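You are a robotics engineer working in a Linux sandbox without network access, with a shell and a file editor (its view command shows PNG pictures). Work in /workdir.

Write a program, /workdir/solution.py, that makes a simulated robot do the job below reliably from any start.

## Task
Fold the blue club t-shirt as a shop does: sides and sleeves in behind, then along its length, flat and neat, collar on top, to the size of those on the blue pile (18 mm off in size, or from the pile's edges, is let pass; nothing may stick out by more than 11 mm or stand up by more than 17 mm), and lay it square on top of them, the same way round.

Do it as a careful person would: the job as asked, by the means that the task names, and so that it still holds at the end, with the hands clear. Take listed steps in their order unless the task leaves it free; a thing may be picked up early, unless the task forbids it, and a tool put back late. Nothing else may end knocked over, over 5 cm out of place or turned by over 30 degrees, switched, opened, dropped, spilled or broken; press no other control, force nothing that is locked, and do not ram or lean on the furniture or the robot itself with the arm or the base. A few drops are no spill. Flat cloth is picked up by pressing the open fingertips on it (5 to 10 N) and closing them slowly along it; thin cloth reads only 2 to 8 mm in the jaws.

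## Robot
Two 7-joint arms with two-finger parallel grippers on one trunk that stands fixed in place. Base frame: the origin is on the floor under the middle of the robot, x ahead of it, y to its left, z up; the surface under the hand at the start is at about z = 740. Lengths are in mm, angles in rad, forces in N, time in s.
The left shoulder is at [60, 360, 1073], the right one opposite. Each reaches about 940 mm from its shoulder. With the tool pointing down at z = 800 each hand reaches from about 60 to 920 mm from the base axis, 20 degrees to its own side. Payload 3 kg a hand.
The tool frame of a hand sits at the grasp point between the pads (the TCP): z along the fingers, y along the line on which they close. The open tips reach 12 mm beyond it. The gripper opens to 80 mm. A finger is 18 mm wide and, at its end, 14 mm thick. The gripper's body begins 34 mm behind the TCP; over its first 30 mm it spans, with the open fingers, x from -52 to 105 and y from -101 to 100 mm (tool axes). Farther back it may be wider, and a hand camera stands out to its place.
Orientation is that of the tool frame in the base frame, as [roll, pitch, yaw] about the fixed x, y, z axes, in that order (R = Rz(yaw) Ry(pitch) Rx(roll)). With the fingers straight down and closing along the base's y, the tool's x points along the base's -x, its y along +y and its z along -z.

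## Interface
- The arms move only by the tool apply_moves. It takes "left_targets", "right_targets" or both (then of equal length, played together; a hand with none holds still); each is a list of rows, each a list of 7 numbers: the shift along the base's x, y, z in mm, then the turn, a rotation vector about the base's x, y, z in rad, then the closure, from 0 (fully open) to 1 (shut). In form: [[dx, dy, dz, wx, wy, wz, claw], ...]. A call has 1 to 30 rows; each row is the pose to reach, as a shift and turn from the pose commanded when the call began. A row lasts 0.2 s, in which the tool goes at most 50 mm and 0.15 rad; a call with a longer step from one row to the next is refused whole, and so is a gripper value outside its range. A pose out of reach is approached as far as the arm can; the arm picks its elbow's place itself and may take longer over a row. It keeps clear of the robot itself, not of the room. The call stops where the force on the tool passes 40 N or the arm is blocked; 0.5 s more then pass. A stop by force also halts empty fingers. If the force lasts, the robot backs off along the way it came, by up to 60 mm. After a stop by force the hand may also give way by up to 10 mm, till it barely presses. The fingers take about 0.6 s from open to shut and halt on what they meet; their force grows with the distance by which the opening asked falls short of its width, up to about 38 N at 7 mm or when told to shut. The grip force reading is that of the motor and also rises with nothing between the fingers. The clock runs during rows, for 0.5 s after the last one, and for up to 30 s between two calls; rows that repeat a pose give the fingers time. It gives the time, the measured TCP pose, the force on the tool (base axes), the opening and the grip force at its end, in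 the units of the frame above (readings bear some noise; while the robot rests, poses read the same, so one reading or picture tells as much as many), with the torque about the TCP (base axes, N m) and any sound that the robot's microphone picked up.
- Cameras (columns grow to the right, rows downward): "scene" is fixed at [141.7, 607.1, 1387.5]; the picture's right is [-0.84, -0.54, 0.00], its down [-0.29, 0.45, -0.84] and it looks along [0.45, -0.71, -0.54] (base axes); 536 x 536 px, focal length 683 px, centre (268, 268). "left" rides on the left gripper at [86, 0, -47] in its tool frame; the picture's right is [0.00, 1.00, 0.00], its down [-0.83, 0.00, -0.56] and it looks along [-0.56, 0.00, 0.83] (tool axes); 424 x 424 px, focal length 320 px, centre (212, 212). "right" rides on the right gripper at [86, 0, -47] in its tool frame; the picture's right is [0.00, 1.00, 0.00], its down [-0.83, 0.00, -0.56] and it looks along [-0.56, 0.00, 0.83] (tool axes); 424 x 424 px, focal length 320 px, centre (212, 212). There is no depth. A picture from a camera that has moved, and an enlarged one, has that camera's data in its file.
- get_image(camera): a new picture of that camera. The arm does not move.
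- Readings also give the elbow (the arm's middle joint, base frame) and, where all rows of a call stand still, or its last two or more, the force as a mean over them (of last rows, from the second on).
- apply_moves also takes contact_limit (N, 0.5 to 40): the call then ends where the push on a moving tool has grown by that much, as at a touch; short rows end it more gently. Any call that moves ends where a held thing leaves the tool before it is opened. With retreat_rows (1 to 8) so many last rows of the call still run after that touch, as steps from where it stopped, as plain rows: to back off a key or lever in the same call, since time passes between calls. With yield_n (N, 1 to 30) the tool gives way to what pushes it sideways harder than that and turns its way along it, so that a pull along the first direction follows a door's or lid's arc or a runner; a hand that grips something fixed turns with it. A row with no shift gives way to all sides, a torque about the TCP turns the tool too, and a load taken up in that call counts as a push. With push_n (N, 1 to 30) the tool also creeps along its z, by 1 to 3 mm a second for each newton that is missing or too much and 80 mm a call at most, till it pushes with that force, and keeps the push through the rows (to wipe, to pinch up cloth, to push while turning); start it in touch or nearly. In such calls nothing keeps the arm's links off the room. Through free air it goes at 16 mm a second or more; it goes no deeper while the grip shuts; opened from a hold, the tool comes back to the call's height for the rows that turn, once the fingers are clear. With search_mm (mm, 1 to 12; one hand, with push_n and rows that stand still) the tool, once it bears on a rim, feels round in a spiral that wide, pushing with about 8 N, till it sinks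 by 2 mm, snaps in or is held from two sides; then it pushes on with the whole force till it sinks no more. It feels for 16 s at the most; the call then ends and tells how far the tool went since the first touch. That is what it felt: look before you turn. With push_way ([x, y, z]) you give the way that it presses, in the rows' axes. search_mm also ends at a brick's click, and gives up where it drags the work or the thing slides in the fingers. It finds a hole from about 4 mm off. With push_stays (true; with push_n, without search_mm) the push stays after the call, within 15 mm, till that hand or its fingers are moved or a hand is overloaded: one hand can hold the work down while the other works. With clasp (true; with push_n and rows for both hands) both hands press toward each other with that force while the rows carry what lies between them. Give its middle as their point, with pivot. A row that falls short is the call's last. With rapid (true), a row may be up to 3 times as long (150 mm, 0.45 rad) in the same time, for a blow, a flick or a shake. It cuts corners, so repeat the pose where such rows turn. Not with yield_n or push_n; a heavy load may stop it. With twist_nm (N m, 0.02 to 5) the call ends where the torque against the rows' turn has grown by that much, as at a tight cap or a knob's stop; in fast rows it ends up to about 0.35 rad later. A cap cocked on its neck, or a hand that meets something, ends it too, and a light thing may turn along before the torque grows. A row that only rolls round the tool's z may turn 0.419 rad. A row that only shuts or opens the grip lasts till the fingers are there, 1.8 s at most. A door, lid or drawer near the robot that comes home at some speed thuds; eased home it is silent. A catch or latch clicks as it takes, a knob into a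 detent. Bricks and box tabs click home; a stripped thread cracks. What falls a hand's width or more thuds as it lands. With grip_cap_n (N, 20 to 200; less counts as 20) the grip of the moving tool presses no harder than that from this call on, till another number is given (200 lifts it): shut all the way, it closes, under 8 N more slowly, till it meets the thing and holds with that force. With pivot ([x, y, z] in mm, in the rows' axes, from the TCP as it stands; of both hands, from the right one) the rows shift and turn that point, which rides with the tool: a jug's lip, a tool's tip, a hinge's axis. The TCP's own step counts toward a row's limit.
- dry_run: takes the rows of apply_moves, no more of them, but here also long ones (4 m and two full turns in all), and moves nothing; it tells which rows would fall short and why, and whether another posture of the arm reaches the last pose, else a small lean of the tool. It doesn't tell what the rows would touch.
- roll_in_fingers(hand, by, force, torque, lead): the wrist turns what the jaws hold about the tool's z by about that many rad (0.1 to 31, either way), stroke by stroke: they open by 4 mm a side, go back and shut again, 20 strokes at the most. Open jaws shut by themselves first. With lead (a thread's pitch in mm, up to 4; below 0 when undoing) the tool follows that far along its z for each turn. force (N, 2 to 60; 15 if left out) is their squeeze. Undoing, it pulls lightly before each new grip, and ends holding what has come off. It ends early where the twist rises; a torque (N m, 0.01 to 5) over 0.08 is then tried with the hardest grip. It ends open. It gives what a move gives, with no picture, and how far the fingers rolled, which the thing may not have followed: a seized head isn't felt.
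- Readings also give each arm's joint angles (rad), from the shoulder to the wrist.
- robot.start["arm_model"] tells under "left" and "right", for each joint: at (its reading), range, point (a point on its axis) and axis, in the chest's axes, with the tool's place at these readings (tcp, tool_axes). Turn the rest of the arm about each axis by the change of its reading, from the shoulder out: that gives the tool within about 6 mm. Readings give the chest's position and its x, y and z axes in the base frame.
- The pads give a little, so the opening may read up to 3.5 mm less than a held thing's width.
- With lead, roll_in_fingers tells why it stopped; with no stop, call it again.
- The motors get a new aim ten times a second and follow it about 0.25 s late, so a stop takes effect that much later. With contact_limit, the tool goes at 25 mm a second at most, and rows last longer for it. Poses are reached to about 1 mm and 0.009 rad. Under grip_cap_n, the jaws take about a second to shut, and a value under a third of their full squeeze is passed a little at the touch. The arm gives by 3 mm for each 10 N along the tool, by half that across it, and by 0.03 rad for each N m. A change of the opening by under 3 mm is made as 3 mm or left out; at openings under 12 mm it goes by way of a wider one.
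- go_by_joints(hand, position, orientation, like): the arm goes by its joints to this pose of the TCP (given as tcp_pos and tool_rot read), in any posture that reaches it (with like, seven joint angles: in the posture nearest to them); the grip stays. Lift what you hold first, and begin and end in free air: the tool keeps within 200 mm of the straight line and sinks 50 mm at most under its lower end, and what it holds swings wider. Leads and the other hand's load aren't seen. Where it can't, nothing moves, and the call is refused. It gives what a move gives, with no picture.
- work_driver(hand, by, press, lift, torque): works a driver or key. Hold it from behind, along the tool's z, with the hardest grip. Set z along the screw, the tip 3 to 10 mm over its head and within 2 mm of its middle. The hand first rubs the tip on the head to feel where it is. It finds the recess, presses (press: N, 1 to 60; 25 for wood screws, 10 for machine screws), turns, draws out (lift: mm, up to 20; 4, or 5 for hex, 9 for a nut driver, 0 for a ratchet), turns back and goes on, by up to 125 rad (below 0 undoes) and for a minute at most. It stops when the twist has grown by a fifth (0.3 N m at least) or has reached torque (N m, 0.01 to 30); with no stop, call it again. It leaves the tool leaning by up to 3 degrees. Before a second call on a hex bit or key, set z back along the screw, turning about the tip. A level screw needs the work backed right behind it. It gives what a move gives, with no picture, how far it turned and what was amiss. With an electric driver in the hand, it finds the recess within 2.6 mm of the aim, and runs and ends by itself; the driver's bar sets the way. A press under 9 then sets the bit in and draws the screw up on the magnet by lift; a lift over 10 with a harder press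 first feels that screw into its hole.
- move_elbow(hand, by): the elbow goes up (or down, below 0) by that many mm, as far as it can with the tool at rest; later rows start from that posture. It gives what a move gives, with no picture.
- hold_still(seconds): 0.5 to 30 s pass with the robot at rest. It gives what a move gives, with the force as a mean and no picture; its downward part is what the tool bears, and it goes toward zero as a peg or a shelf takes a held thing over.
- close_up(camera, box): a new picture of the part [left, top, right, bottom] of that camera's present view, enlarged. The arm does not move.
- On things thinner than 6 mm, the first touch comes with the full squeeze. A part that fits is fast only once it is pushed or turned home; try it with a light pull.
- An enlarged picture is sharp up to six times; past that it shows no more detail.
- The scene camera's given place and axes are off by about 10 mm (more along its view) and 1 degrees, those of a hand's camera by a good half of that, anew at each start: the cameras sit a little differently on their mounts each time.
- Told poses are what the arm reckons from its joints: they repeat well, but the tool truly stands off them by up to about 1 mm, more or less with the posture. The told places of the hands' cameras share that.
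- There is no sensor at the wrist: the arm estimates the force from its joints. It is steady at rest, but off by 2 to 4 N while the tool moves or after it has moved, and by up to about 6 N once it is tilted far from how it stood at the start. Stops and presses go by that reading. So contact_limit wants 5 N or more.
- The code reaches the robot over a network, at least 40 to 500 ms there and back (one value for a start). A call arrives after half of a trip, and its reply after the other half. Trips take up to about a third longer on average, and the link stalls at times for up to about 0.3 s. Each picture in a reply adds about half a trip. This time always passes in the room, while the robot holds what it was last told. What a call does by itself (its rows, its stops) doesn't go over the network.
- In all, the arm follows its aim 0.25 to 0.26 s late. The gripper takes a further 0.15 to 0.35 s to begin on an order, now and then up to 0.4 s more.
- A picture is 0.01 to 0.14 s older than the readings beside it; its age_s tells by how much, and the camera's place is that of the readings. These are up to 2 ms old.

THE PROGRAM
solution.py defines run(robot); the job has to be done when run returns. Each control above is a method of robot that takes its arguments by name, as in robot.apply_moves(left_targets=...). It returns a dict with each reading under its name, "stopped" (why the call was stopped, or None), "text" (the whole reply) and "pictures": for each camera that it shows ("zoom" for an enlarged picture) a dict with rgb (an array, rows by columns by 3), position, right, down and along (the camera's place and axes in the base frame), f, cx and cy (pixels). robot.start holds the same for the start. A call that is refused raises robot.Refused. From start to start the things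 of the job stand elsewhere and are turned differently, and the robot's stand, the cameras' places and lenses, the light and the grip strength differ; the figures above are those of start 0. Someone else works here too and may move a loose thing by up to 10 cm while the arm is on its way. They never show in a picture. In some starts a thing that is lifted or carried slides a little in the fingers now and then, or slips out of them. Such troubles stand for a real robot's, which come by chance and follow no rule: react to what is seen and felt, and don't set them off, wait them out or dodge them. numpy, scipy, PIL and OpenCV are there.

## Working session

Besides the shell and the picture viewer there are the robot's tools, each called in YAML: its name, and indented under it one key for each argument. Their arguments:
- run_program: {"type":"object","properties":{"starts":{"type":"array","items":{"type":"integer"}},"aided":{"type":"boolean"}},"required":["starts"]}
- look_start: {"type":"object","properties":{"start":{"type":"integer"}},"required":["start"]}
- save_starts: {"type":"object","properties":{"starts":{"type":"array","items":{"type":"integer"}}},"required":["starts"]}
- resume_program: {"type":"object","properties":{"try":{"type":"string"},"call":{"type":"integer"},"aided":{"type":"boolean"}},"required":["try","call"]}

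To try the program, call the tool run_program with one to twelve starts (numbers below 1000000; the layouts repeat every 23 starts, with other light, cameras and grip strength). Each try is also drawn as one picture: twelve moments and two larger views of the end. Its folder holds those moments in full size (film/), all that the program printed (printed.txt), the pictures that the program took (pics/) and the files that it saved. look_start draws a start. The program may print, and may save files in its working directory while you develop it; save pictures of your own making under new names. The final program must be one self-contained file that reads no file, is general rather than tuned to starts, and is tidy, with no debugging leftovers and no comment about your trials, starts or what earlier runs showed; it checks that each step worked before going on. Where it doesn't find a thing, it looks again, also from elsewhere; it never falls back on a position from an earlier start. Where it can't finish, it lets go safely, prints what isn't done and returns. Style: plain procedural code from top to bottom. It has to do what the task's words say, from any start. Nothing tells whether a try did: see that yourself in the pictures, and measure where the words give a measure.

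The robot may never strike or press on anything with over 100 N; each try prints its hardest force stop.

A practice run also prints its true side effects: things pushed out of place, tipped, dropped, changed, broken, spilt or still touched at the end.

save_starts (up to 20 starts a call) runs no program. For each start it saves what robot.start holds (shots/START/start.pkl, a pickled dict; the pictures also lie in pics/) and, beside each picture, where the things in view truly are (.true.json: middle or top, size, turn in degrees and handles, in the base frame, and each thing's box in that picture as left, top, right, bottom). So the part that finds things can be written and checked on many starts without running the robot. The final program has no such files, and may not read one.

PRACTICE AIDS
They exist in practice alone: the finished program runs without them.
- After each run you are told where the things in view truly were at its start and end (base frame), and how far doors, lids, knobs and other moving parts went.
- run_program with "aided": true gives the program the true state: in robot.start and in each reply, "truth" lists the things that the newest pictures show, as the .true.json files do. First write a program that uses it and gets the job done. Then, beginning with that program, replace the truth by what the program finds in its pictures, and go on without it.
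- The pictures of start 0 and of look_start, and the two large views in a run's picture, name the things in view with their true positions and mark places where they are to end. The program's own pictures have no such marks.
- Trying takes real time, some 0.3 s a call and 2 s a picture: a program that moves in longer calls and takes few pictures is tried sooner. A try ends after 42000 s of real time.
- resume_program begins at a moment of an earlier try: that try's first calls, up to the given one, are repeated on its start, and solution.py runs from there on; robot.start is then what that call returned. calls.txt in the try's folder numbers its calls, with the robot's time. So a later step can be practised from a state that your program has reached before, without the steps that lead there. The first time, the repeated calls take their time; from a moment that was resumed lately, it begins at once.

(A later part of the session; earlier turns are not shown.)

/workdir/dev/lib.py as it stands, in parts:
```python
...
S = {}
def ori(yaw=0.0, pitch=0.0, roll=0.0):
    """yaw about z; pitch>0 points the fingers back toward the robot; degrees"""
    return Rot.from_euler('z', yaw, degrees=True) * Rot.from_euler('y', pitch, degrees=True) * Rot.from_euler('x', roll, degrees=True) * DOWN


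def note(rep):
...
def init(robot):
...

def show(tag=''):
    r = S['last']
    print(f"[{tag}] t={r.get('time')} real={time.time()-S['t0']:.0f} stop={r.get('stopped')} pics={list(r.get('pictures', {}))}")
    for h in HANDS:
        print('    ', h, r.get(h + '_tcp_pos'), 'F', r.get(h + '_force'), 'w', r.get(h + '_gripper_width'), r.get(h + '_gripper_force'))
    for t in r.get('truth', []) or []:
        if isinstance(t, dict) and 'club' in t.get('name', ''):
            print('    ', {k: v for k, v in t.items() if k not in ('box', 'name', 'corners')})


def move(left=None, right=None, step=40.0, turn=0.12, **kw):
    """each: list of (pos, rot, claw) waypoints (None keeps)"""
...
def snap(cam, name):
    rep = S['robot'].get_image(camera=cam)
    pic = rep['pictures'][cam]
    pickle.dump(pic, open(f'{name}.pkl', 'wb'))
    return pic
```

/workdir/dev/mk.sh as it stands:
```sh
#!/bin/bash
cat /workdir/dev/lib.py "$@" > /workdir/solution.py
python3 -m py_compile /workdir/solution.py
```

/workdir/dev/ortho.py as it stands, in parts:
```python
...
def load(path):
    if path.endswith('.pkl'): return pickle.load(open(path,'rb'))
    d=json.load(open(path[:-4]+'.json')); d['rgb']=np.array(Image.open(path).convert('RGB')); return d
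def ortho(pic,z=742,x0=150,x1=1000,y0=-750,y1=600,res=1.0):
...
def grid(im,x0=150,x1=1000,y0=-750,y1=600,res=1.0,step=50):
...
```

```bash
cd /workdir/dev; python3 - <<'EOF'
s=open('lib.py').read()
s=s.replace('''def show(tag=''):
    r = S['last']
    print(''','''def log(*a):
    with open('log.txt', 'a') as f:
        print(*a, file=f)


def show(tag=''):
    r = S['last']
    log(''').replace("        print('    ', h,","        log('    ', h,").replace("            print('    ', {k","            log('    ', {k")
s+='''

def variant(robot):
    xs = [603.6, 646.5, 528.3, 568.8, 560.0, 539.3, 662.7, 552.7, 594.5, 620.6, 587.1, 505.1]
    return int(np.argmin(np.abs(np.array(xs) - robot.start['left_tcp_pos'][0])))


def truth():
    return [t for t in S['last']['truth'] if 'club' in t['name']][0]


def v3(p, z):
    return np.array([p[0], p[1], z], float)
'''
open('lib.py','w').write(s)
EOF
cat > e3.py <<'EOF'

def overhead(name, y):
    move(left=((470, y, 1200), ori(0, 30), 0), right=((400, -380, 1000), ori(0), 0), step=50, turn=0.15)
    snap('left', name)
    show(name)


def pinch(pl, pr, rl, rr, opening, rows, force=7):
    c = 1 - opening / 80
    move(left=[(v3(pl, 860), rl, c), (v3(pl, 772), rl, c)], right=[(v3(pr, 860), rr, c), (v3(pr, 772), rr, c)], step=50, turn=0.15)
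    move(left=(v3(pl, 757), rl, c), right=(v3(pr, 757), rr, c), step=8, contact_limit=6)
    cs = [c] * 3 + list(np.linspace(c, 1, rows + 1)[1:])
    move(left=[(None, None, x) for x in cs], right=[(None, None, x) for x in cs], push_n=force, push_way=[0, 0, -1])
    show('pinched')


def side_fold(pl, pr, out, V, drag, name):
    ax = (pl - pr) / np.linalg.norm(pl - pr)
    yaw = np.degrees(np.arctan2(ax[1], ax[0]))
    sgn = np.sign(np.cross(v3(ax, 0), v3(out, 0))[2])
    pinch(pl, pr, ori(yaw), ori(yaw), V['open'], V['rows'])
    st = ax * V['stretch'] / 2
    H = V['H']
    def way(p, s):
        return [(v3(p + s * st - out * 15, 780), None, None), (v3(p + s * st - out * (H - 10), 755 + H), None, None)]
    move(left=way(pl, 1), right=way(pr, -1), step=30)
    show('top'); snap('scene', name + '_top')
    rt = ori(yaw, 0, -sgn * V['tilt'])
    def way2(p, s):
        return [(v3(p + s * st - out * 10, 768), rt, None), (v3(p + s * st + out * drag, 760), rt, None)]
    move(left=way2(pl, 1), right=way2(pr, -1), step=25)
    show('laid'); snap('scene', name + '_laid'); snap('right', name + '_laidR')
    move(left=(None, None, 0.75), right=(None, None, 0.75))
    move(left=(S['leftp'] + v3(out * 10, 50), None, None), right=(S['rightp'] + v3(out * 10, 50), None, None), step=25)
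    show('released')


def run(robot):
    init(robot)
    base = dict(open=30, rows=2, stretch=4, H=185, tilt=15, lopen=40)
    VS = [{}, dict(rows=1), dict(open=22), dict(open=40, lopen=60), dict(stretch=10), dict(stretch=0),
          dict(tilt=0), dict(H=200, lopen=30), dict(rows=4), dict(open=22, stretch=10, rows=1), dict(stretch=18), dict(tilt=22, lopen=80)]
    V = {**base, **VS[variant(robot)]}
    log(V)
    t = truth()
    hem = np.mean(t['own_corners'][:2], 0)[:2]
    u = np.array(t['neck'][:2]) - hem; u /= np.linalg.norm(u)
    v = np.array([-u[1], u[0]])
    W = 104
    side_fold(hem + 450 * u + W * v, hem + 14 * u + W * v, v, V, 130, 'f1')
    overhead('o1', 0)
    t = truth()
    c = np.array(t['own_corners'])[:, :2]
    neck = np.array(t['neck'][:2])
    d = neck - c[1]
    a = np.arctan2(d[1], d[0]) - np.arctan2(182.5, 484)
    u = np.array([np.cos(a), np.sin(a)]); v = np.array([-u[1], u[0]])
    hem = c[1] + 182.5 * v
    side_fold(hem + 450 * u - W * v, hem + 14 * u - W * v, -v, V, 3, 'f2')
    overhead('o2', hem[1])
    m = hem + 245 * u
    yaw = np.degrees(a)
    pl, pr = m + 90 * v, m - 90 * v
    pinch(pl, pr, ori(yaw - 90), ori(yaw + 90), V['lopen'], V['rows'], 9)
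    def way(p, s):
        p = p + s * v * V['stretch'] / 4
        return [(v3(p, 790), None, None), (v3(p + 60 * u, 1030), None, None), (v3(p + 200 * u, 1030), None, None)]
    move(left=way(pl, 1), right=way(pr, -1), step=30)
    show('hang'); snap('scene', 'f3_top')
    def way(p, s):
        p = p + s * v * V['stretch'] / 4
        return [(v3(p + 200 * u, 1000), None, None), (v3(p - 60 * u, 780), None, None), (v3(p - 90 * u, 768), None, None)]
    move(left=way(pl, 1), right=way(pr, -1), step=25)
    show('laid'); snap('scene', 'f3_laid')
    move(left=(None, None, 0.7), right=(None, None, 0.7))
    move(left=(S['leftp'] + v3(-u * 10, 50), None, None), right=(S['rightp'] + v3(-u * 10, 50), None, None), step=25)
    overhead('o3', hem[1])
EOF
./mk.sh e3.py
```

```text
(no output)
```

run_program:
  starts: [6,29,52,75,98,121,144,167,190,213,236,259]
  aided: true

```text
start 6: the program ran to its end; ended at 81 s after 35 calls; force stops 0; side effects: none; picture: runs/007_start6/film.png
truly, at the start (base frame, mm): blue club t-shirt middle [513.0, -98.0, 742.0], its own corners (two of the hem, then the upper outer ends) [[258.0, 91.0, 742.0], [249.0, -274.0, 743.0], [633.0, -376.0, 743.0], [647.0, 173.0, 743.0]], the middle of its top edge [737.0, -104.0, 742.0], 100% lying open; folded blue t-shirt middle [545.0, -524.0, 771.0], turned -82.0 degrees; folded blue t-shirt middle [557.0, -513.0, 750.0], turned -84.0 degrees
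truly, at the end (base frame, mm): blue club t-shirt middle [520.0, 42.0, 752.0], its own corners (two of the hem, then the upper outer ends) [[642.0, 133.0, 750.0], [629.0, -41.0, 747.0], [569.0, 16.0, 746.0], [611.0, 94.0, 748.0]], the middle of its top edge [638.0, 29.0, 743.0], 30% lying open; folded blue t-shirt middle [545.0, -524.0, 771.0], turned -82.0 degrees; folded blue t-shirt middle [557.0, -513.0, 750.0], turned -84.0 degrees

start 29: the program ran to its end; ended at 66 s after 35 calls; force stops 0; side effects: none; picture: runs/007_start29/film.png
truly, at the start (base frame, mm): blue club t-shirt middle [513.0, -98.0, 742.0], its own corners (two of the hem, then the upper outer ends) [[258.0, 91.0, 742.0], [249.0, -274.0, 743.0], [633.0, -376.0, 743.0], [647.0, 173.0, 743.0]], the middle of its top edge [737.0, -104.0, 742.0], 100% lying open; folded blue t-shirt middle [545.0, -524.0, 771.0], turned -82.0 degrees; folded blue t-shirt middle [557.0, -513.0, 750.0], turned -84.0 degrees
truly, at the end (base frame, mm): blue club t-shirt middle [517.0, 24.0, 751.0], its own corners (two of the hem, then the upper outer ends) [[636.0, 101.0, 748.0], [593.0, -77.0, 742.0], [609.0, -75.0, 746.0], [573.0, 38.0, 745.0]], the middle of its top edge [635.0, 41.0, 746.0], 35% lying open; folded blue t-shirt middle [545.0, -524.0, 771.0], turned -82.0 degrees; folded blue t-shirt middle [557.0, -513.0, 750.0], turned -84.0 degrees; red motor box middle [308.0, -712.0, 764.0], turned -90.0 degrees

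start 52: the program ran to its end; ended at 79 s after 35 calls; force stops 0; side effects: none; picture: runs/007_start52/film.png
truly, at the start (base frame, mm): blue club t-shirt middle [513.0, -98.0, 742.0], its own corners (two of the hem, then the upper outer ends) [[258.0, 91.0, 742.0], [249.0, -274.0, 743.0], [633.0, -376.0, 743.0], [647.0, 173.0, 743.0]], the middle of its top edge [737.0, -104.0, 742.0], 100% lying open; folded blue t-shirt middle [545.0, -524.0, 771.0], turned -82.0 degrees; folded blue t-shirt middle [557.0, -513.0, 750.0], turned -84.0 degrees
truly, at the end (base frame, mm): blue club t-shirt middle [518.0, 45.0, 752.0], its own corners (two of the hem, then the upper outer ends) [[628.0, 178.0, 741.0], [625.0, -38.0, 747.0], [557.0, 55.0, 746.0], [609.0, 104.0, 746.0]], the middle of its top edge [636.0, 23.0, 743.0], 33% lying open; folded blue t-shirt middle [545.0, -524.0, 771.0], turned -82.0 degrees; folded blue t-shirt middle [557.0, -513.0, 750.0], turned -84.0 degrees

start 75: the program ran to its end; ended at 80 s after 35 calls; force stops 0; side effects: none; picture: runs/007_start75/film.png
truly, at the start (base frame, mm): blue club t-shirt middle [513.0, -98.0, 742.0], its own corners (two of the hem, then the upper outer ends) [[258.0, 91.0, 742.0], [249.0, -274.0, 743.0], [633.0, -376.0, 743.0], [647.0, 173.0, 743.0]], the middle of its top edge [737.0, -104.0, 742.0], 100% lying open; folded blue t-shirt middle [545.0, -524.0, 771.0], turned -82.0 degrees; folded blue t-shirt middle [557.0, -513.0, 750.0], turned -84.0 degrees
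truly, at the end (base frame, mm): blue club t-shirt middle [504.0, 39.0, 752.0], its own corners (two of the hem, then the upper outer ends) [[621.0, 153.0, 753.0], [605.0, -32.0, 757.0], [562.0, 38.0, 755.0], [583.0, 49.0, 745.0]], the middle of its top edge [623.0, 34.0, 742.0], 31% lying open; folded blue t-shirt middle [545.0, -524.0, 771.0], turned -82.0 degrees; folded blue t-shirt middle [557.0, -513.0, 750.0], turned -84.0 degrees

start 98: the program ran to its end; ended at 81 s after 35 calls; force stops 0; side effects: none; picture: runs/007_start98/film.png
truly, at the start (base frame, mm): blue club t-shirt middle [513.0, -98.0, 742.0], its own corners (two of the hem, then the upper outer ends) [[258.0, 91.0, 742.0], [249.0, -274.0, 743.0], [633.0, -376.0, 743.0], [647.0, 173.0, 743.0]], the middle of its top edge [737.0, -104.0, 742.0], 100% lying open; folded blue t-shirt middle [545.0, -524.0, 771.0], turned -82.0 degrees; folded blue t-shirt middle [557.0, -513.0, 750.0], turned -84.0 degrees
truly, at the end (base frame, mm): blue club t-shirt middle [521.0, 45.0, 751.0], its own corners (two of the hem, then the upper outer ends) [[606.0, 189.0, 748.0], [625.0, -39.0, 749.0], [569.0, 60.0, 745.0], [619.0, 130.0, 746.0]], the middle of its top edge [640.0, 19.0, 743.0], 33% lying open; folded blue t-shirt middle [545.0, -524.0, 771.0], turned -82.0 degrees; folded blue t-shirt middle [557.0, -513.0, 750.0], turned -84.0 degrees

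start 121: the program ran to its end; ended at 73 s after 35 calls; force stops 0; side effects: none; picture: runs/007_start121/film.png
truly, at the start (base frame, mm): blue club t-shirt middle [513.0, -98.0, 742.0], its own corners (two of the hem, then the upper outer ends) [[258.0, 91.0, 742.0], [249.0, -274.0, 743.0], [633.0, -376.0, 743.0], [647.0, 173.0, 743.0]], the middle of its top edge [737.0, -104.0, 742.0], 100% lying open; folded blue t-shirt middle [545.0, -524.0, 771.0], turned -82.0 degrees; folded blue t-shirt middle [557.0, -513.0, 750.0], turned -84.0 degrees
truly, at the end (base frame, mm): blue club t-shirt middle [518.0, 43.0, 753.0], its own corners (two of the hem, then the upper outer ends) [[642.0, 137.0, 750.0], [627.0, -43.0, 748.0], [542.0, 18.0, 745.0], [616.0, 123.0, 755.0]], the middle of its top edge [637.0, 25.0, 742.0], 32% lying open; folded blue t-shirt middle [545.0, -524.0, 771.0], turned -82.0 degrees; folded blue t-shirt middle [557.0, -513.0, 750.0], turned -84.0 degrees

start 144: the program ran to its end; ended at 85 s after 35 calls; force stops 0; side effects: none; picture: runs/007_start144/film.png
truly, at the start (base frame, mm): blue club t-shirt middle [513.0, -98.0, 742.0], its own corners (two of the hem, then the upper outer ends) [[258.0, 91.0, 742.0], [249.0, -274.0, 743.0], [633.0, -376.0, 743.0], [647.0, 173.0, 743.0]], the middle of its top edge [737.0, -104.0, 742.0], 100% lying open; folded blue t-shirt middle [545.0, -524.0, 771.0], turned -82.0 degrees; folded blue t-shirt middle [557.0, -513.0, 750.0], turned -84.0 degrees
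truly, at the end (base frame, mm): blue club t-shirt middle [513.0, 42.0, 751.0], its own corners (two of the hem, then the upper outer ends) [[636.0, 123.0, 746.0], [628.0, -43.0, 750.0], [564.0, 49.0, 755.0], [578.0, 59.0, 755.0]], the middle of its top edge [630.0, 43.0, 746.0], 31% lying open; folded blue t-shirt middle [545.0, -524.0, 771.0], turned -82.0 degrees; folded blue t-shirt middle [557.0, -513.0, 750.0], turned -84.0 degrees; red motor box middle [308.0, -712.0, 764.0], turned -90.0 degrees

start 167: the program ran to its end; ended at 70 s after 35 calls; force stops 0; side effects: none; picture: runs/007_start167/film.png
truly, at the start (base frame, mm): blue club t-shirt middle [513.0, -98.0, 742.0], its own corners (two of the hem, then the upper outer ends) [[258.0, 91.0, 742.0], [249.0, -274.0, 743.0], [633.0, -376.0, 743.0], [647.0, 173.0, 743.0]], the middle of its top edge [737.0, -104.0, 742.0], 100% lying open; folded blue t-shirt middle [545.0, -524.0, 771.0], turned -82.0 degrees; folded blue t-shirt middle [557.0, -513.0, 750.0], turned -84.0 degrees
truly, at the end (base frame, mm): blue club t-shirt middle [513.0, 40.0, 752.0], its own corners (two of the hem, then the upper outer ends) [[634.0, 144.0, 749.0], [626.0, -45.0, 755.0], [562.0, 41.0, 749.0], [586.0, 66.0, 745.0]], the middle of its top edge [630.0, 32.0, 744.0], 31% lying open; folded blue t-shirt middle [545.0, -524.0, 771.0], turned -82.0 degrees; folded blue t-shirt middle [557.0, -513.0, 750.0], turned -84.0 degrees; red motor box middle [308.0, -712.0, 764.0], turned -90.0 degrees

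start 190: the program ran to its end; ended at 72 s after 35 calls; force stops 0; side effects: none; picture: runs/007_start190/film.png
truly, at the start (base frame, mm): blue club t-shirt middle [513.0, -98.0, 742.0], its own corners (two of the hem, then the upper outer ends) [[258.0, 91.0, 742.0], [249.0, -274.0, 743.0], [633.0, -376.0, 743.0], [647.0, 173.0, 743.0]], the middle of its top edge [737.0, -104.0, 742.0], 100% lying open; folded blue t-shirt middle [545.0, -524.0, 771.0], turned -82.0 degrees; folded blue t-shirt middle [557.0, -513.0, 750.0], turned -85.0 degrees
truly, at the end (base frame, mm): blue club t-shirt middle [512.0, 42.0, 751.0], its own corners (two of the hem, then the upper outer ends) [[632.0, 146.0, 755.0], [626.0, -40.0, 755.0], [551.0, 48.0, 759.0], [586.0, 56.0, 745.0]], the middle of its top edge [627.0, 45.0, 746.0], 31% lying open; folded blue t-shirt middle [545.0, -524.0, 771.0], turned -82.0 degrees; folded blue t-shirt middle [557.0, -513.0, 750.0], turned -85.0 degrees

start 213: the program ran to its end; ended at 83 s after 35 calls; force stops 0; side effects: none; picture: runs/007_start213/film.png
truly, at the start (base frame, mm): blue club t-shirt middle [513.0, -98.0, 742.0], its own corners (two of the hem, then the upper outer ends) [[258.0, 91.0, 742.0], [249.0, -274.0, 743.0], [633.0, -376.0, 743.0], [647.0, 173.0, 743.0]], the middle of its top edge [737.0, -104.0, 742.0], 100% lying open; folded blue t-shirt middle [545.0, -524.0, 771.0], turned -82.0 degrees; folded blue t-shirt middle [557.0, -513.0, 750.0], turned -84.0 degrees
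truly, at the end (base frame, mm): blue club t-shirt middle [505.0, 39.0, 752.0], its own corners (two of the hem, then the upper outer ends) [[634.0, 147.0, 759.0], [628.0, -69.0, 750.0], [549.0, 51.0, 757.0], [558.0, 42.0, 751.0]], the middle of its top edge [614.0, 37.0, 747.0], 32% lying open; folded blue t-shirt middle [545.0, -524.0, 771.0], turned -82.0 degrees; folded blue t-shirt middle [557.0, -513.0, 750.0], turned -84.0 degrees; red motor box middle [308.0, -712.0, 764.0], turned -90.0 degrees; address label middle [530.0, -750.0, 815.0], turned -90.0 degrees; green wheel box middle [408.0, -755.0, 760.0], turned -90.0 degrees

start 236: the program ran to its end; ended at 79 s after 35 calls; force stops 0; side effects: none; picture: runs/007_start236/film.png
truly, at the start (base frame, mm): blue club t-shirt middle [513.0, -98.0, 742.0], its own corners (two of the hem, then the upper outer ends) [[258.0, 91.0, 742.0], [249.0, -274.0, 743.0], [633.0, -376.0, 743.0], [647.0, 173.0, 743.0]], the middle of its top edge [737.0, -104.0, 742.0], 100% lying open; folded blue t-shirt middle [545.0, -524.0, 771.0], turned -82.0 degrees; folded blue t-shirt middle [557.0, -513.0, 750.0], turned -84.0 degrees
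truly, at the end (base frame, mm): blue club t-shirt middle [509.0, 43.0, 751.0], its own corners (two of the hem, then the upper outer ends) [[615.0, 180.0, 750.0], [612.0, -46.0, 748.0], [563.0, 47.0, 745.0], [596.0, 131.0, 753.0]], the middle of its top edge [627.0, 40.0, 744.0], 34% lying open; folded blue t-shirt middle [545.0, -524.0, 771.0], turned -82.0 degrees; folded blue t-shirt middle [557.0, -513.0, 750.0], turned -84.0 degrees

start 259: the program crashed; ended at 15 s after 3 calls; force stops 0; side effects: club tee is still touched; picture: runs/007_start259/film.png
truly, at the start (base frame, mm): blue club t-shirt middle [513.0, -98.0, 742.0], its own corners (two of the hem, then the upper outer ends) [[258.0, 91.0, 742.0], [249.0, -274.0, 743.0], [633.0, -376.0, 743.0], [647.0, 173.0, 743.0]], the middle of its top edge [737.0, -104.0, 742.0], 100% lying open; folded blue t-shirt middle [545.0, -524.0, 771.0], turned -82.0 degrees; folded blue t-shirt middle [557.0, -513.0, 750.0], turned -84.0 degrees
truly, at the end (base frame, mm): blue club t-shirt middle [514.0, -92.0, 743.0], its own corners (two of the hem, then the upper outer ends) [[257.0, 77.0, 742.0], [249.0, -261.0, 742.0], [633.0, -363.0, 742.0], [652.0, 162.0, 742.0]], the middle of its top edge [738.0, -92.0, 742.0], 100% lying open
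Traceback (most recent call last):
  File "solution.py", line 152, in run
    side_fold(hem + 450 * u + W * v, hem + 14 * u + W * v, v, V, 130, 'f1')
    ~~~~~~~~~^^^^^^^^^^^^^^^^^^^^^^^^^^^^^^^^^^^^^^^^^^^^^^^^^^^^^^^^^^^^^^
  File "solution.py", line 123, in side_fold
    pinch(pl, pr, ori(yaw), ori(yaw), V['open'], V['rows'])
    ~~~~~^^^^^^^^^^^^^^^^^^^^^^^^^^^^^^^^^^^^^^^^^^^^^^^^^^
  File "solution.py", line 115, in pinch
    move(left=[(None, None, x) for x in cs], right=[(None, None, x) for x in cs], push_n=force, push_way=[0, 0, -1])
    ~~~~^^^^^^^^^^^^^^^^^^^^^^^^^^^^^^^^^^^^^^^^^^^^^^^^^^^^^^^^^^^^^^^^^^^^^^^^^^^^^^^^^^^^^^^^^^^^^^^^^^^^^^^^^^^^
  File "solution.py", line 79, in move
    rep = note(S['robot'].apply_moves(**args, **kw))
               ~~~~~~~~~~~~~~~~~~~~~~^^^^^^^^^^^^^^
Refused: the controller broke the call off; the robot may have moved
```

```bash
cd /workdir/dev; cat > sheet.py <<'EOF'
import sys, glob
from ortho import *
def sheet(paths, out='/tmp/m.png', cols=4, **kw):
    ims=[]
    for p in paths:
        try: pic=load(p)
        except Exception as e: continue
        if kw.get('raw'): im=cv2.resize(pic['rgb'],(kw['raw'],)*2,interpolation=cv2.INTER_AREA)
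        else:
            k={a:b for a,b in kw.items() if a!='z'}
            im=grid(ortho(pic,**kw),**k)
        im=np.clip(255*(im/255.)**0.75,0,255).astype('u1')
        cv2.putText(im,'/'.join(p.split('/')[-2:])[:-4],(30,im.shape[0]-8),0,0.5,(255,255,255),1)
        ims.append(im)
    while len(ims)%cols: ims.append(np.zeros_like(ims[0]))
    Image.fromarray(np.vstack([np.hstack(ims[i:i+cols]) for i in range(0,len(ims),cols)])).save(out)
ST=[6,29,52,75,98,121,144,167,190,213,236,259]
EOF
python3 -c "
from sheet import *
sheet([f'../runs/007_start{s}/o2.pkl' for s in ST],'/tmp/a.png',cols=6,x0=220,x1=800,y0=-130,y1=210,res=1.3,z=750)
sheet([f'../runs/007_start{s}/o3.pkl' for s in ST],'/tmp/b.png',cols=4,x0=360,x1=690,y0=-130,y1=210,res=1.0,z=755)
"; cat ../runs/007_start6/log.txt | cut -c1-230; cat ../runs/007_start259/calls.txt
```

```text
{'open': 30, 'rows': 2, 'stretch': 4, 'H': 185, 'tilt': 15, 'lopen': 40}
[pinched] t=12.0 real=469 stop=None pics=[]
     left [706.5, -0.4, 755.0] F [0.6, 1.3, 6.0] w 5.8 3.8
     right [271.0, 12.4, 755.1] F [-1.5, -0.1, 7.1] w 5.2 4.7
     {'centre': [514.0, -92.0, 743.0], 'top_z': 757.0, 'own_corners': [[258.0, 79.0, 742.0], [250.0, -261.0, 742.0], [634.0, -363.0, 742.0], [653.0, 160.0, 742.0]], 'lies_open': 1.0, 'neck': [738.0, -91.0, 742.0]}
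[top] t=14.3 real=587 stop=None pics=[]
     left [703.4, -128.3, 890.5] F [-0.2, 1.0, -0.1] w 5.0 2.2
     right [264.3, -123.0, 896.9] F [-0.9, -0.4, 1.4] w 5.2 4.5
     {'centre': [510.0, -162.0, 790.0], 'top_z': 896.0, 'own_corners': [[250.0, -111.0, 819.0], [249.0, -262.0, 742.0], [634.0, -362.0, 742.0], [637.0, -79.0, 741.0]], 'lies_open': 0.49, 'neck': [734.0, -126.0, 786.0]}
[laid] t=19.2 real=798 stop=None pics=[]
     left [711.2, 129.3, 760.9] F [-1.0, 1.3, -0.9] w 3.6 23.1
     right [271.7, 141.4, 760.7] F [-1.4, -1.2, 1.6] w 5.2 4.4
     {'centre': [517.0, 10.0, 744.0], 'top_z': 761.0, 'own_corners': [[258.0, 82.0, 742.0], [255.0, -133.0, 742.0], [639.0, -233.0, 742.0], [639.0, -7.0, 741.0]], 'lies_open': 0.79, 'neck': [740.0, 39.0, 742.0]}
[released] t=23.8 real=940 stop=None pics=[]
     left [711.6, 140.3, 811.3] F [0.0, 1.2, -2.1] w 19.6 0.1
     right [272.9, 152.0, 810.7] F [-0.1, 1.2, -0.1] w 20.2 0.2
     {'centre': [518.0, 10.0, 744.0], 'top_z': 760.0, 'own_corners': [[263.0, 81.0, 742.0], [255.0, -130.0, 743.0], [639.0, -233.0, 742.0], [639.0, -7.0, 741.0]], 'lies_open': 0.78, 'neck': [740.0, 39.0, 742.0]}
[o1] t=27.2 real=952 stop=None pics=[]
     left [469.8, 0.5, 1199.4] F [0.8, 1.2, -0.9] w 79.6 0.1
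     right [398.8, -380.1, 1000.3] F [-1.6, 0.3, 1.1] w 79.6 0.0
     {'centre': [518.0, 10.0, 744.0], 'top_z': 760.0, 'own_corners': [[263.0, 81.0, 742.0], [255.0, -130.0, 743.0], [639.0, -233.0, 742.0], [639.0, -7.0, 741.0]], 'lies_open': 0.78, 'neck': [740.0, 39.0, 742.0]}
[pinched] t=39.7 real=1324 stop=None pics=[]
     left [707.8, -63.9, 754.6] F [-2.7, 2.3, 7.2] w 5.2 4.0
     right [271.5, -51.8, 755.2] F [-0.9, 1.1, 7.2] w 5.1 6.8
     {'centre': [519.0, 7.0, 744.0], 'top_z': 761.0, 'own_corners': [[262.0, 82.0, 741.0], [255.0, -116.0, 743.0], [645.0, -224.0, 742.0], [640.0, -14.0, 741.0]], 'lies_open': 0.75, 'neck': [741.0, 27.0, 742.0]}
[top] t=42.5 real=1426 stop=None pics=[]
     left [711.7, 112.7, 933.8] F [0.7, -0.3, -1.3] w 5.2 3.9
     right [273.7, 122.4, 938.5] F [-0.3, -0.9, 1.9] w 5.1 6.3
     {'centre': [520.0, 110.0, 817.0], 'top_z': 937.0, 'own_corners': [[262.0, 82.0, 742.0], [260.0, 113.0, 861.0], [648.0, 97.0, 760.0], [640.0, -13.0, 741.0]], 'lies_open': 0.28, 'neck': [740.0, 114.0, 825.0]}
[laid] t=46.1 real=1556 stop=None pics=[]
     left [707.8, -58.4, 764.7] F [0.2, 1.8, -1.2] w 5.1 3.4
     right [268.6, -54.4, 760.0] F [-1.3, -0.6, 1.4] w 5.1 6.9
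     {'centre': [517.0, 37.0, 747.0], 'top_z': 761.0, 'own_corners': [[261.0, 72.0, 742.0], [258.0, 6.0, 741.0], [645.0, 88.0, 745.0], [640.0, -14.0, 741.0]], 'lies_open': 0.52, 'neck': [737.0, 37.0, 742.0]}
[released] t=50.3 real=1675 stop=None pics=[]
     left [706.5, -68.4, 815.6] F [0.3, 1.0, 0.3] w 20.1 0.0
     right [268.0, -64.9, 809.4] F [-0.5, 0.2, 0.0] w 20.1 0.1
     {'centre': [517.0, 37.0, 746.0], 'top_z': 759.0, 'own_corners': [[261.0, 72.0, 741.0], [258.0, 6.0, 741.0], [645.0, 88.0, 745.0], [640.0, -14.0, 741.0]], 'lies_open': 0.53, 'neck': [737.0, 37.0, 742.0]}
[o2] t=55.6 real=1689 stop=None pics=[]
     left [470.4, 52.4, 1200.2] F [0.0, 1.1, -0.5] w 80.0 0.1
     right [400.5, -380.1, 1000.1] F [-1.0, 1.7, 0.1] w 80.0 0.0
     {'centre': [517.0, 37.0, 746.0], 'top_z': 759.0, 'own_corners': [[261.0, 72.0, 741.0], [258.0, 6.0, 741.0], [645.0, 88.0, 745.0], [640.0, -14.0, 741.0]], 'lies_open': 0.53, 'neck': [737.0, 37.0, 742.0]}
[pinched] t=64.0 real=1863 stop=None pics=[]
     left [506.6, 135.5, 756.1] F [-0.6, 0.0, 7.6] w 2.2 22.6
     right [502.8, -43.6, 756.9] F [-1.0, 0.0, 8.7] w 7.2 13.6
     {'centre': [516.0, 38.0, 746.0], 'top_z': 766.0, 'own_corners': [[277.0, 83.0, 742.0], [276.0, -2.0, 741.0], [629.0, 90.0, 745.0], [628.0, -12.0, 741.0]], 'lies_open': 0.51, 'neck': [720.0, 40.0, 742.0]}
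[hang] t=68.1 real=2005 stop=None pics=[]
     left [706.8, 133.0, 1026.3] F [-0.9, 0.4, -0.9] w 2.1 23.4
     right [701.2, -49.7, 1025.6] F [-1.9, 0.3, 1.0] w 7.0 12.7
     {'centre': [713.0, 40.0, 903.0], 'top_z': 1029.0, 'own_corners': [[711.0, 132.0, 771.0], [724.0, -29.0, 782.0], [696.0, 16.0, 847.0], [719.0, 91.0, 816.0]], 'lies_open': 0.12, 'neck': [753.0, 32.0, 791.0]}
[laid] t=73.0 real=2176 stop=None pics=[]
     left [416.4, 139.3, 769.0] F [2.2, 0.2, 0.1] w 2.1 23.2
     right [412.8, -43.1, 768.6] F [-1.3, 0.8, 0.7] w 7.0 12.0
     {'centre': [519.0, 42.0, 752.0], 'top_z': 778.0, 'own_corners': [[641.0, 134.0, 750.0], [628.0, -40.0, 747.0], [569.0, 16.0, 746.0], [611.0, 93.0, 749.0]], 'lies_open': 0.3, 'neck': [637.0, 29.0, 743.0]}
[o3] t=79.8 real=2332 stop=None pics=[]
     left [469.1, 52.2, 1199.2] F [0.3, 2.0, -0.3] w 80.0 0.0
     right [400.3, -380.0, 1000.1] F [-1.8, -0.2, 0.0] w 79.5 0.0
     {'centre': [520.0, 42.0, 752.0], 'top_z': 782.0, 'own_corners': [[642.0, 133.0, 750.0], [629.0, -41.0, 747.0], [569.0, 16.0, 746.0], [611.0, 94.0, 748.0]], 'lies_open': 0.3, 'neck': [638.0, 29.0, 743.0]}
1 3.1 s apply_moves
2 4.3 s apply_moves
```

View /tmp/a.png

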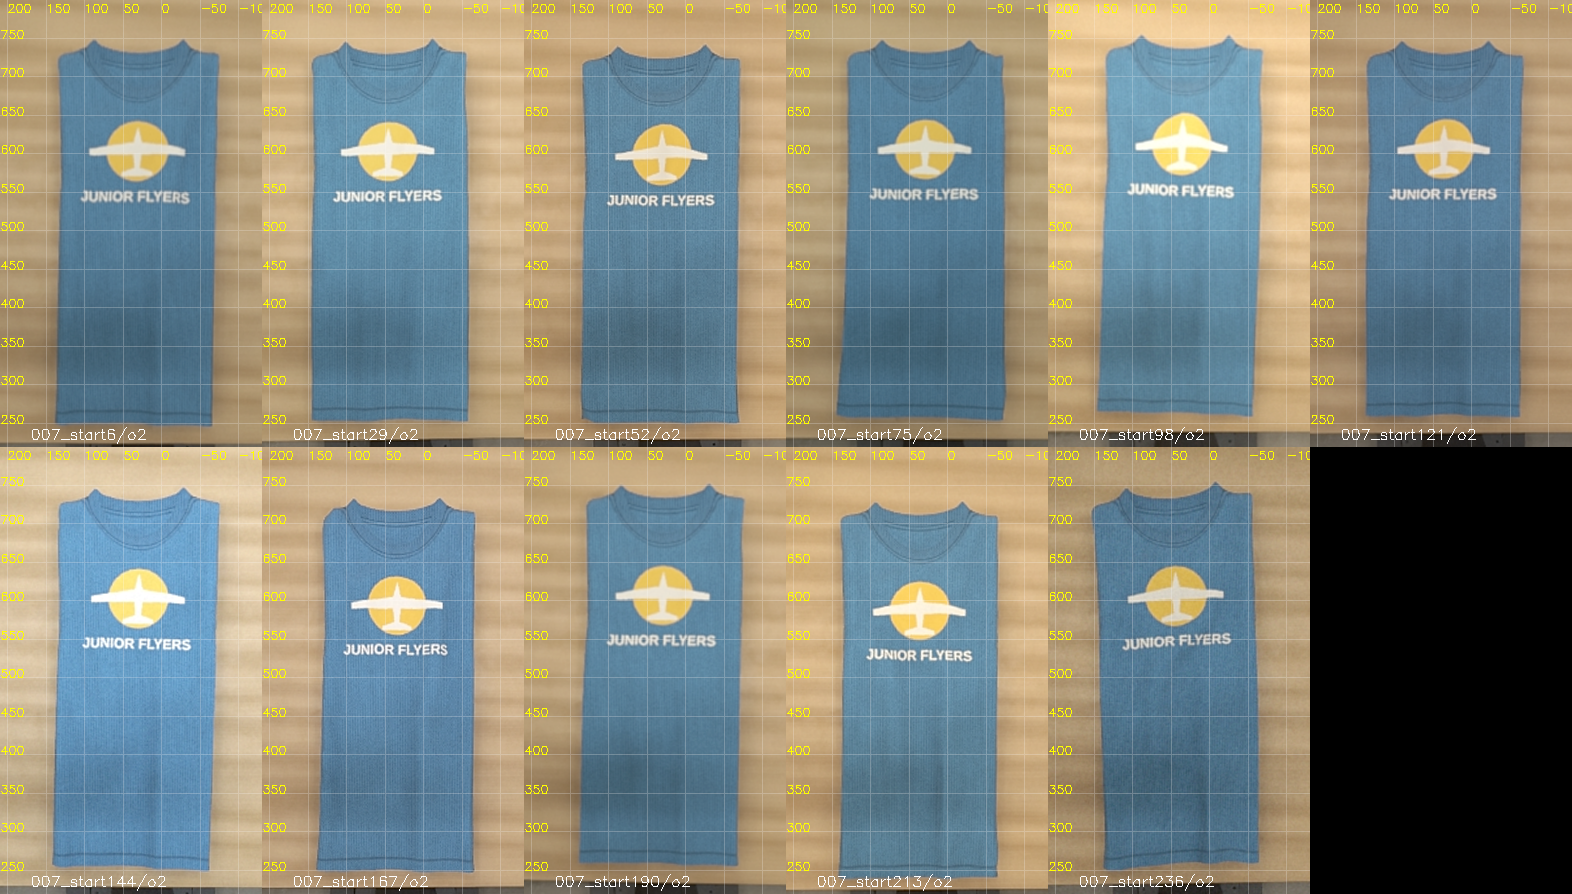

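View /tmp/b.png

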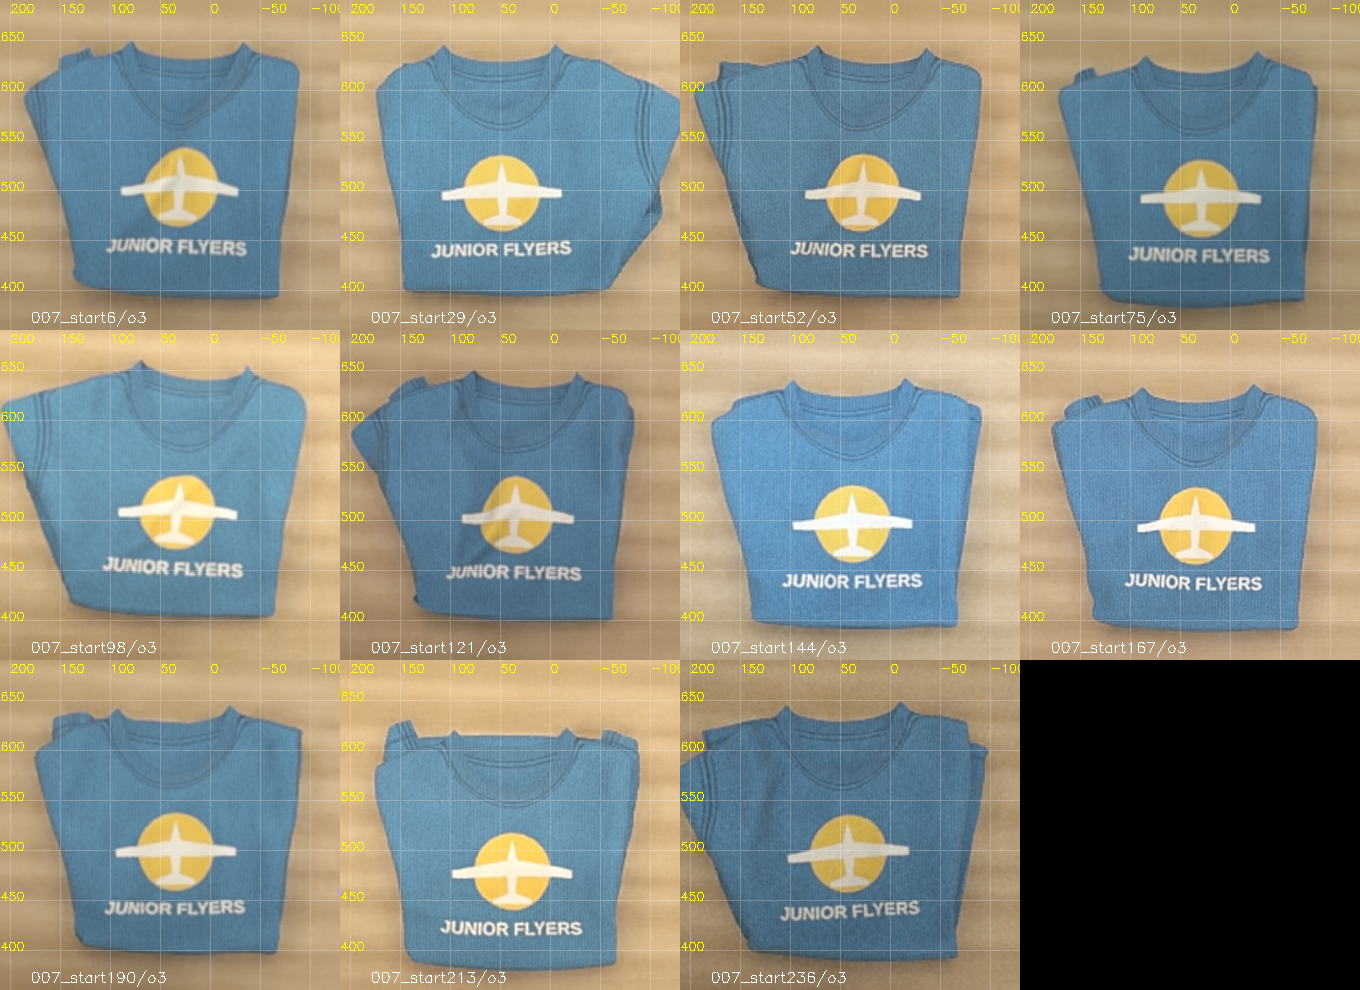

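```bash
cd /workdir/dev; for s in 6 29 52 75 98 121 144 167 190 213 236; do echo $s $(grep -A3 -E '^\[(o1|o2|o3)\]' ../runs/007_start$s/log.txt | grep -o "top_z': [0-9]*" | cut -c9-) '|' $(grep -A2 '^\[pinched\]' ../runs/007_start$s/log.txt | grep -o " w [0-9.]* [0-9.]*"); done
python3 -c "
from sheet import *
sheet([f'../runs/007_start{s}/{n}.pkl' for n in ('f2_top','f3_top','f3_laid') for s in (75,213,52,236) ],'/tmp/a.png',cols=4,raw=400)
"
```

```text
6 760 759 782 | w 5.8 3.8 w 5.2 4.7 w 5.2 4.0 w 5.1 6.8 w 2.2 22.6 w 7.2 13.6
29 760 762 771 | w 4.6 6.6 w 4.0 24.0 w 4.0 24.1 w 4.0 23.7 w 7.6 10.0 w 4.6 23.9
52 760 762 778 | w 3.4 31.8 w 3.7 8.0 w 3.7 32.0 w 4.3 7.7 w 2.5 7.5 w 7.1 25.6
75 764 760 775 | w 3.6 25.5 w 4.0 24.0 w 4.0 25.1 w 3.4 39.1 w 3.4 38.8 w 7.0 39.0
98 760 763 778 | w 3.9 23.0 w 5.3 4.7 w 4.1 22.4 w 6.0 3.2 w 2.3 6.6 w 5.1 22.9
121 760 761 779 | w 3.6 33.6 w 3.6 32.8 w 5.4 3.6 w 5.0 6.0 w 3.2 5.7 w 6.8 32.7
144 760 760 774 | w 4.3 10.8 w 5.6 3.5 w 5.0 5.8 w 3.5 37.2 w 3.1 36.7 w 7.2 24.1
167 759 760 776 | w 5.0 5.9 w 3.6 32.6 w 3.6 33.0 w 3.6 33.3 w 2.5 31.6 w 8.4 8.4
190 760 761 777 | w 6.5 3.5 w 3.6 30.3 w 3.8 30.5 w 3.8 29.8 w 3.4 30.2 w 6.7 18.9
213 760 761 776 | w 3.6 24.2 w 4.4 24.2 w 4.1 24.9 w 4.2 5.9 w 4.2 24.1 w 7.7 12.4
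236 759 762 779 | w 3.2 43.4 w 3.2 42.9 w 5.0 4.8 w 3.2 42.9 w 2.2 13.2 w 6.8 27.6
```

View /tmp/a.png

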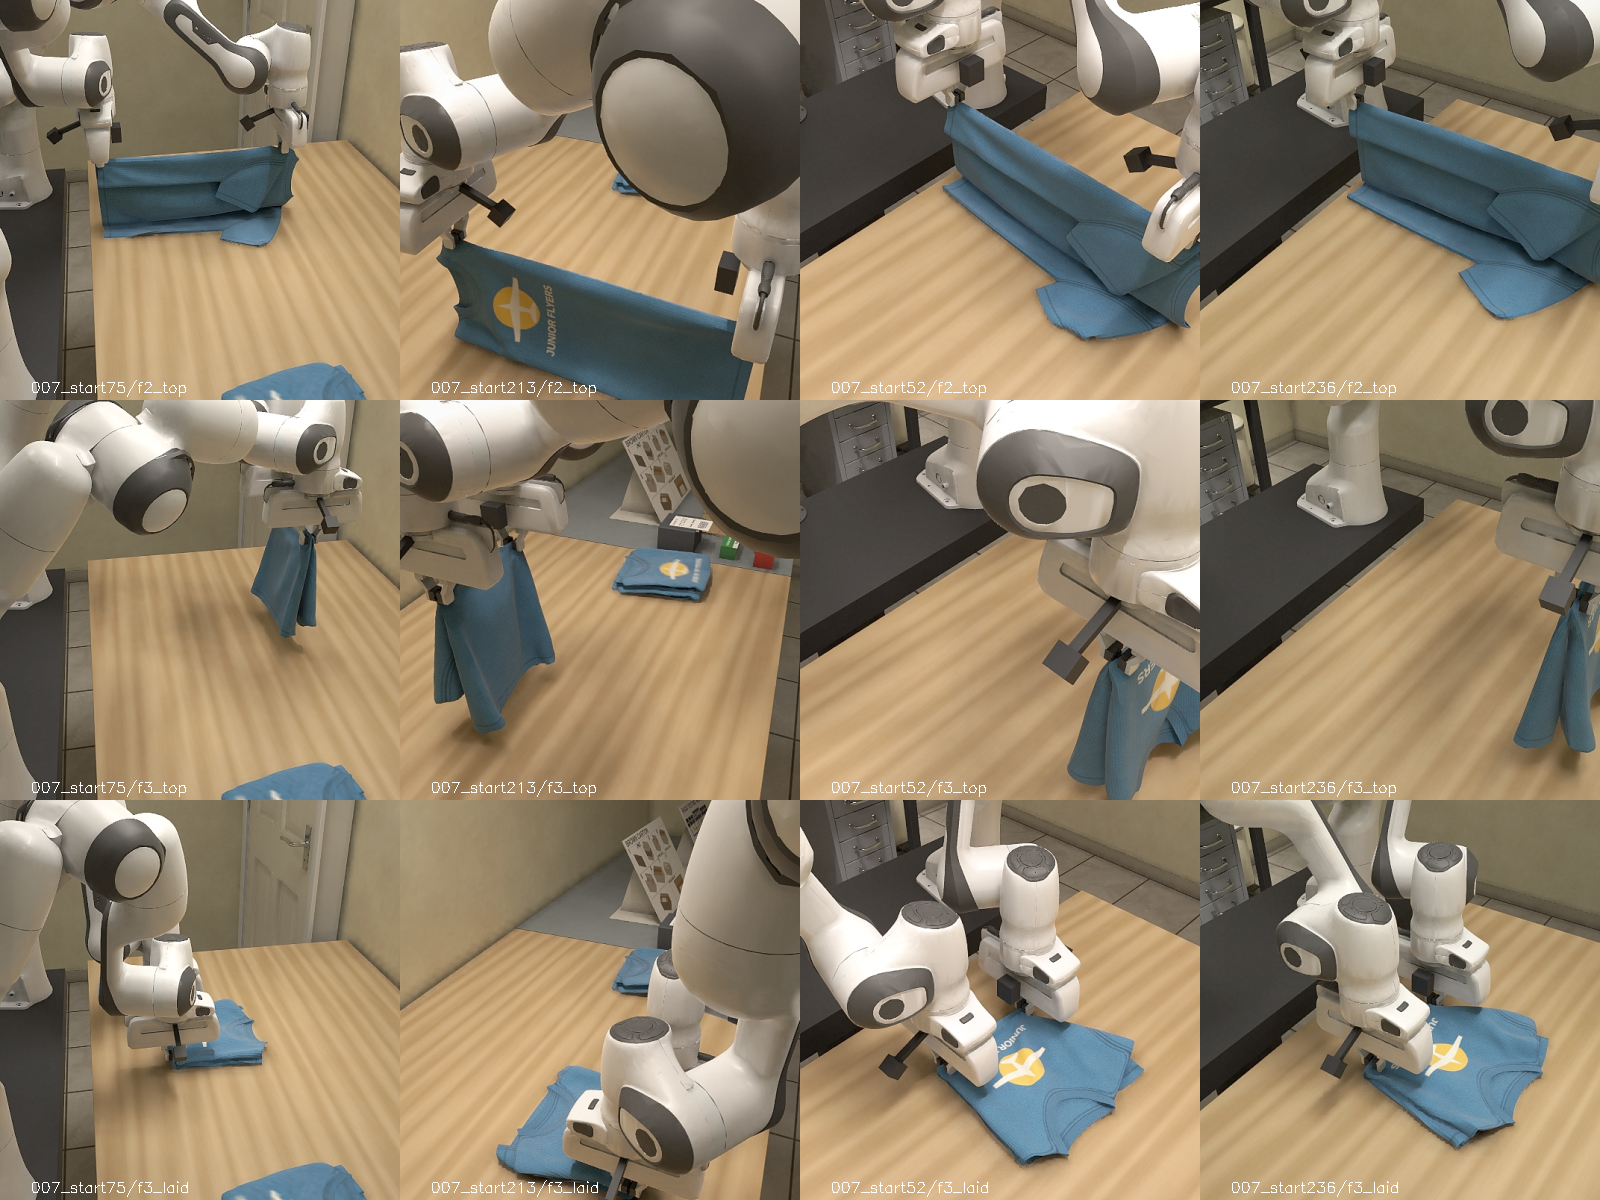

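```bash
cd /workdir/dev; for s in 6 75 144 190; do echo $s; sed -n 22,25p ../runs/007_start$s/calls.txt | tr '\n' ';'; grep '^\[o2\]' ../runs/007_start$s/log.txt; done
python3 - <<'EOF'
s=open('e3.py').read()
open('e4.py','w').write(s[:s.index('def side_fold')]+'''
def pair(m, v, half, way, **kw):
    """way: list of (xy offset, z)"""
    return move(left=[(v3(m + half * v + d, z), None, None) for d, z in way], right=[(v3(m - half * v + d, z), None, None) for d, z in way], **kw)


def release(back):
    move(left=[(S['leftp'] + [0, 0, 0.5 * k], None, 0.72) for k in range(1, 6)] + [(S['leftp'] + v3(back, 50), None, None)],
         right=[(S['rightp'] + [0, 0, 0.5 * k], None, 0.72) for k in range(1, 6)] + [(S['rightp'] + v3(back, 50), None, None)], step=25)
    show('released')


def run(robot):
    init(robot)
    note(robot.hold_still(seconds=0.5))
    var = int(np.argmin(np.abs(np.array([TIMES]) - robot.start['time'])))
    log('variant', var)
    t = truth()
    hem = np.mean(t['own_corners'][:2], 0)[:2]
    u = np.array(t['neck'][:2]) - hem; u /= np.linalg.norm(u)
    v = np.array([-u[1], u[0]])
    yaw = np.degrees(np.arctan2(u[1], u[0]))
    rl, rr = ori(yaw - 90), ori(yaw + 90)
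    half = 80
    if var == 3:
        m = hem + 243 * u
        half = 72
        pinch(m + half * v, m - half * v, rl, rr, 50, 1, 9)
        pair(m, v, half + 1, [(0 * u, 790), (130 * u, 930), (150 * u, 1000), (110 * u, 985), (-70 * u, 790), (-110 * u, 768)], step=30)
        show('laid'); release(-10 * u); overhead('o4', hem[1])
        return
    a = [90, 90, 125][var]
    m = hem + a * u
    pinch(m + half * v, m - half * v, rl, rr, 40, 1, 9)
    pair(m, v, half + 1, [(10 * u, 775), ((a + 5) * u, 765 + a), ((a - 10) * u, 755 + a), (0 * u, 764)], step=25)
    show('tucked'); snap('scene', 'tucked')
    release(-5 * u)
    overhead('o3', hem[1])
    t = truth()
    neck = np.array(t['neck'][:2]); tip = np.mean(t['own_corners'][:2], 0)[:2]
    if var == 0:
        m = neck - (484 - 243) * u
        pinch(m + half * v, m - half * v, rl, rr, 40, 1, 9)
        d = (tip - m) @ u - 238
        pair(m, v, half + 1, [(-10 * u, 775), (0.3 * d * u, 830), (0.7 * d * u, 830)], step=25)
        show('mid'); snap('scene', 'mid')
        pair(m, v, half + 1, [((d + 10) * u, 775), (d * u, 768)], step=25)
    else:
        m = neck - 40 * u
        pinch(m + half * v, m - half * v, rl, rr, 30, 1, 9)
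        e = (tip - m) @ u - 36
        pair(m, v, half + 1, [(-10 * u, 780), ((e - 20) * u, 850), ((e - 130) * u, 910), ((e - 190) * u, 940)], step=25)
        show('mid'); snap('scene', 'mid')
        pair(m, v, half + 1, [((e - 120) * u, 900), ((e - 20) * u, 790), (e * u, 768)], step=25)
    show('laid'); snap('scene', 'laid')
    release(0 * u)
    overhead('o4', hem[1])
''')
EOF
```

```text
6
22 50.3 s apply_moves;23 55.6 s apply_moves;24 55.9 s get_image;25 59.9 s apply_moves;[o2] t=55.6 real=1689 stop=None pics=[]
75
22 45.4 s apply_moves;23 50.3 s apply_moves;24 50.6 s get_image;25 55.0 s apply_moves;[o2] t=50.3 real=1500 stop=None pics=[]
144
22 53.8 s apply_moves;23 57.0 s apply_moves;24 57.5 s get_image;25 61.4 s apply_moves;[o2] t=57.0 real=1805 stop=None pics=[]
190
22 43.8 s apply_moves;23 48.7 s apply_moves;24 48.9 s get_image;25 52.4 s apply_moves;[o2] t=48.7 real=1538 stop=None pics=[]
```

```bash
cd /workdir/dev; sed -i 's/\[TIMES\]/[55.6, 50.3, 57.0, 48.7]/; s/a = \[90, 90, 125\]/a = [108, 108, 140]/' e4.py; python3 - <<'EOF'
s=open('e4.py').read()
s=s.replace("""m = neck - (484 - 243) * u
        pinch(m + half * v, m - half * v, rl, rr, 40, 1, 9)""","""m = neck - (484 - 245) * u
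        pinch(m + half * v, m - half * v, rl, rr, 30, 1, 9)""")
open('e4.py','w').write(s)
EOF
./mk.sh e4.py
```

```text
(no output)
```

resume_program:
  try: "007_start6"
  call: 23
  aided: true

```text
start 6: the program ran to its end; ended at 105 s after 19 calls; force stops 0; side effects: none; picture: runs/008_start6/film.png
truly, at the start (base frame, mm): blue club t-shirt middle [513.0, -98.0, 742.0], its own corners (two of the hem, then the upper outer ends) [[258.0, 91.0, 742.0], [249.0, -274.0, 743.0], [633.0, -376.0, 743.0], [647.0, 173.0, 743.0]], the middle of its top edge [737.0, -104.0, 742.0], 100% lying open; folded blue t-shirt middle [545.0, -524.0, 771.0], turned -82.0 degrees; folded blue t-shirt middle [557.0, -513.0, 750.0], turned -84.0 degrees
truly, at the end (base frame, mm): blue club t-shirt middle [296.0, -17.0, 743.0], its own corners (two of the hem, then the upper outer ends) [[288.0, 51.0, 744.0], [225.0, -20.0, 731.0], [399.0, -46.0, 745.0], [325.0, -110.0, 741.0]], the middle of its top edge [413.0, -150.0, 742.0], 33% lying open
```

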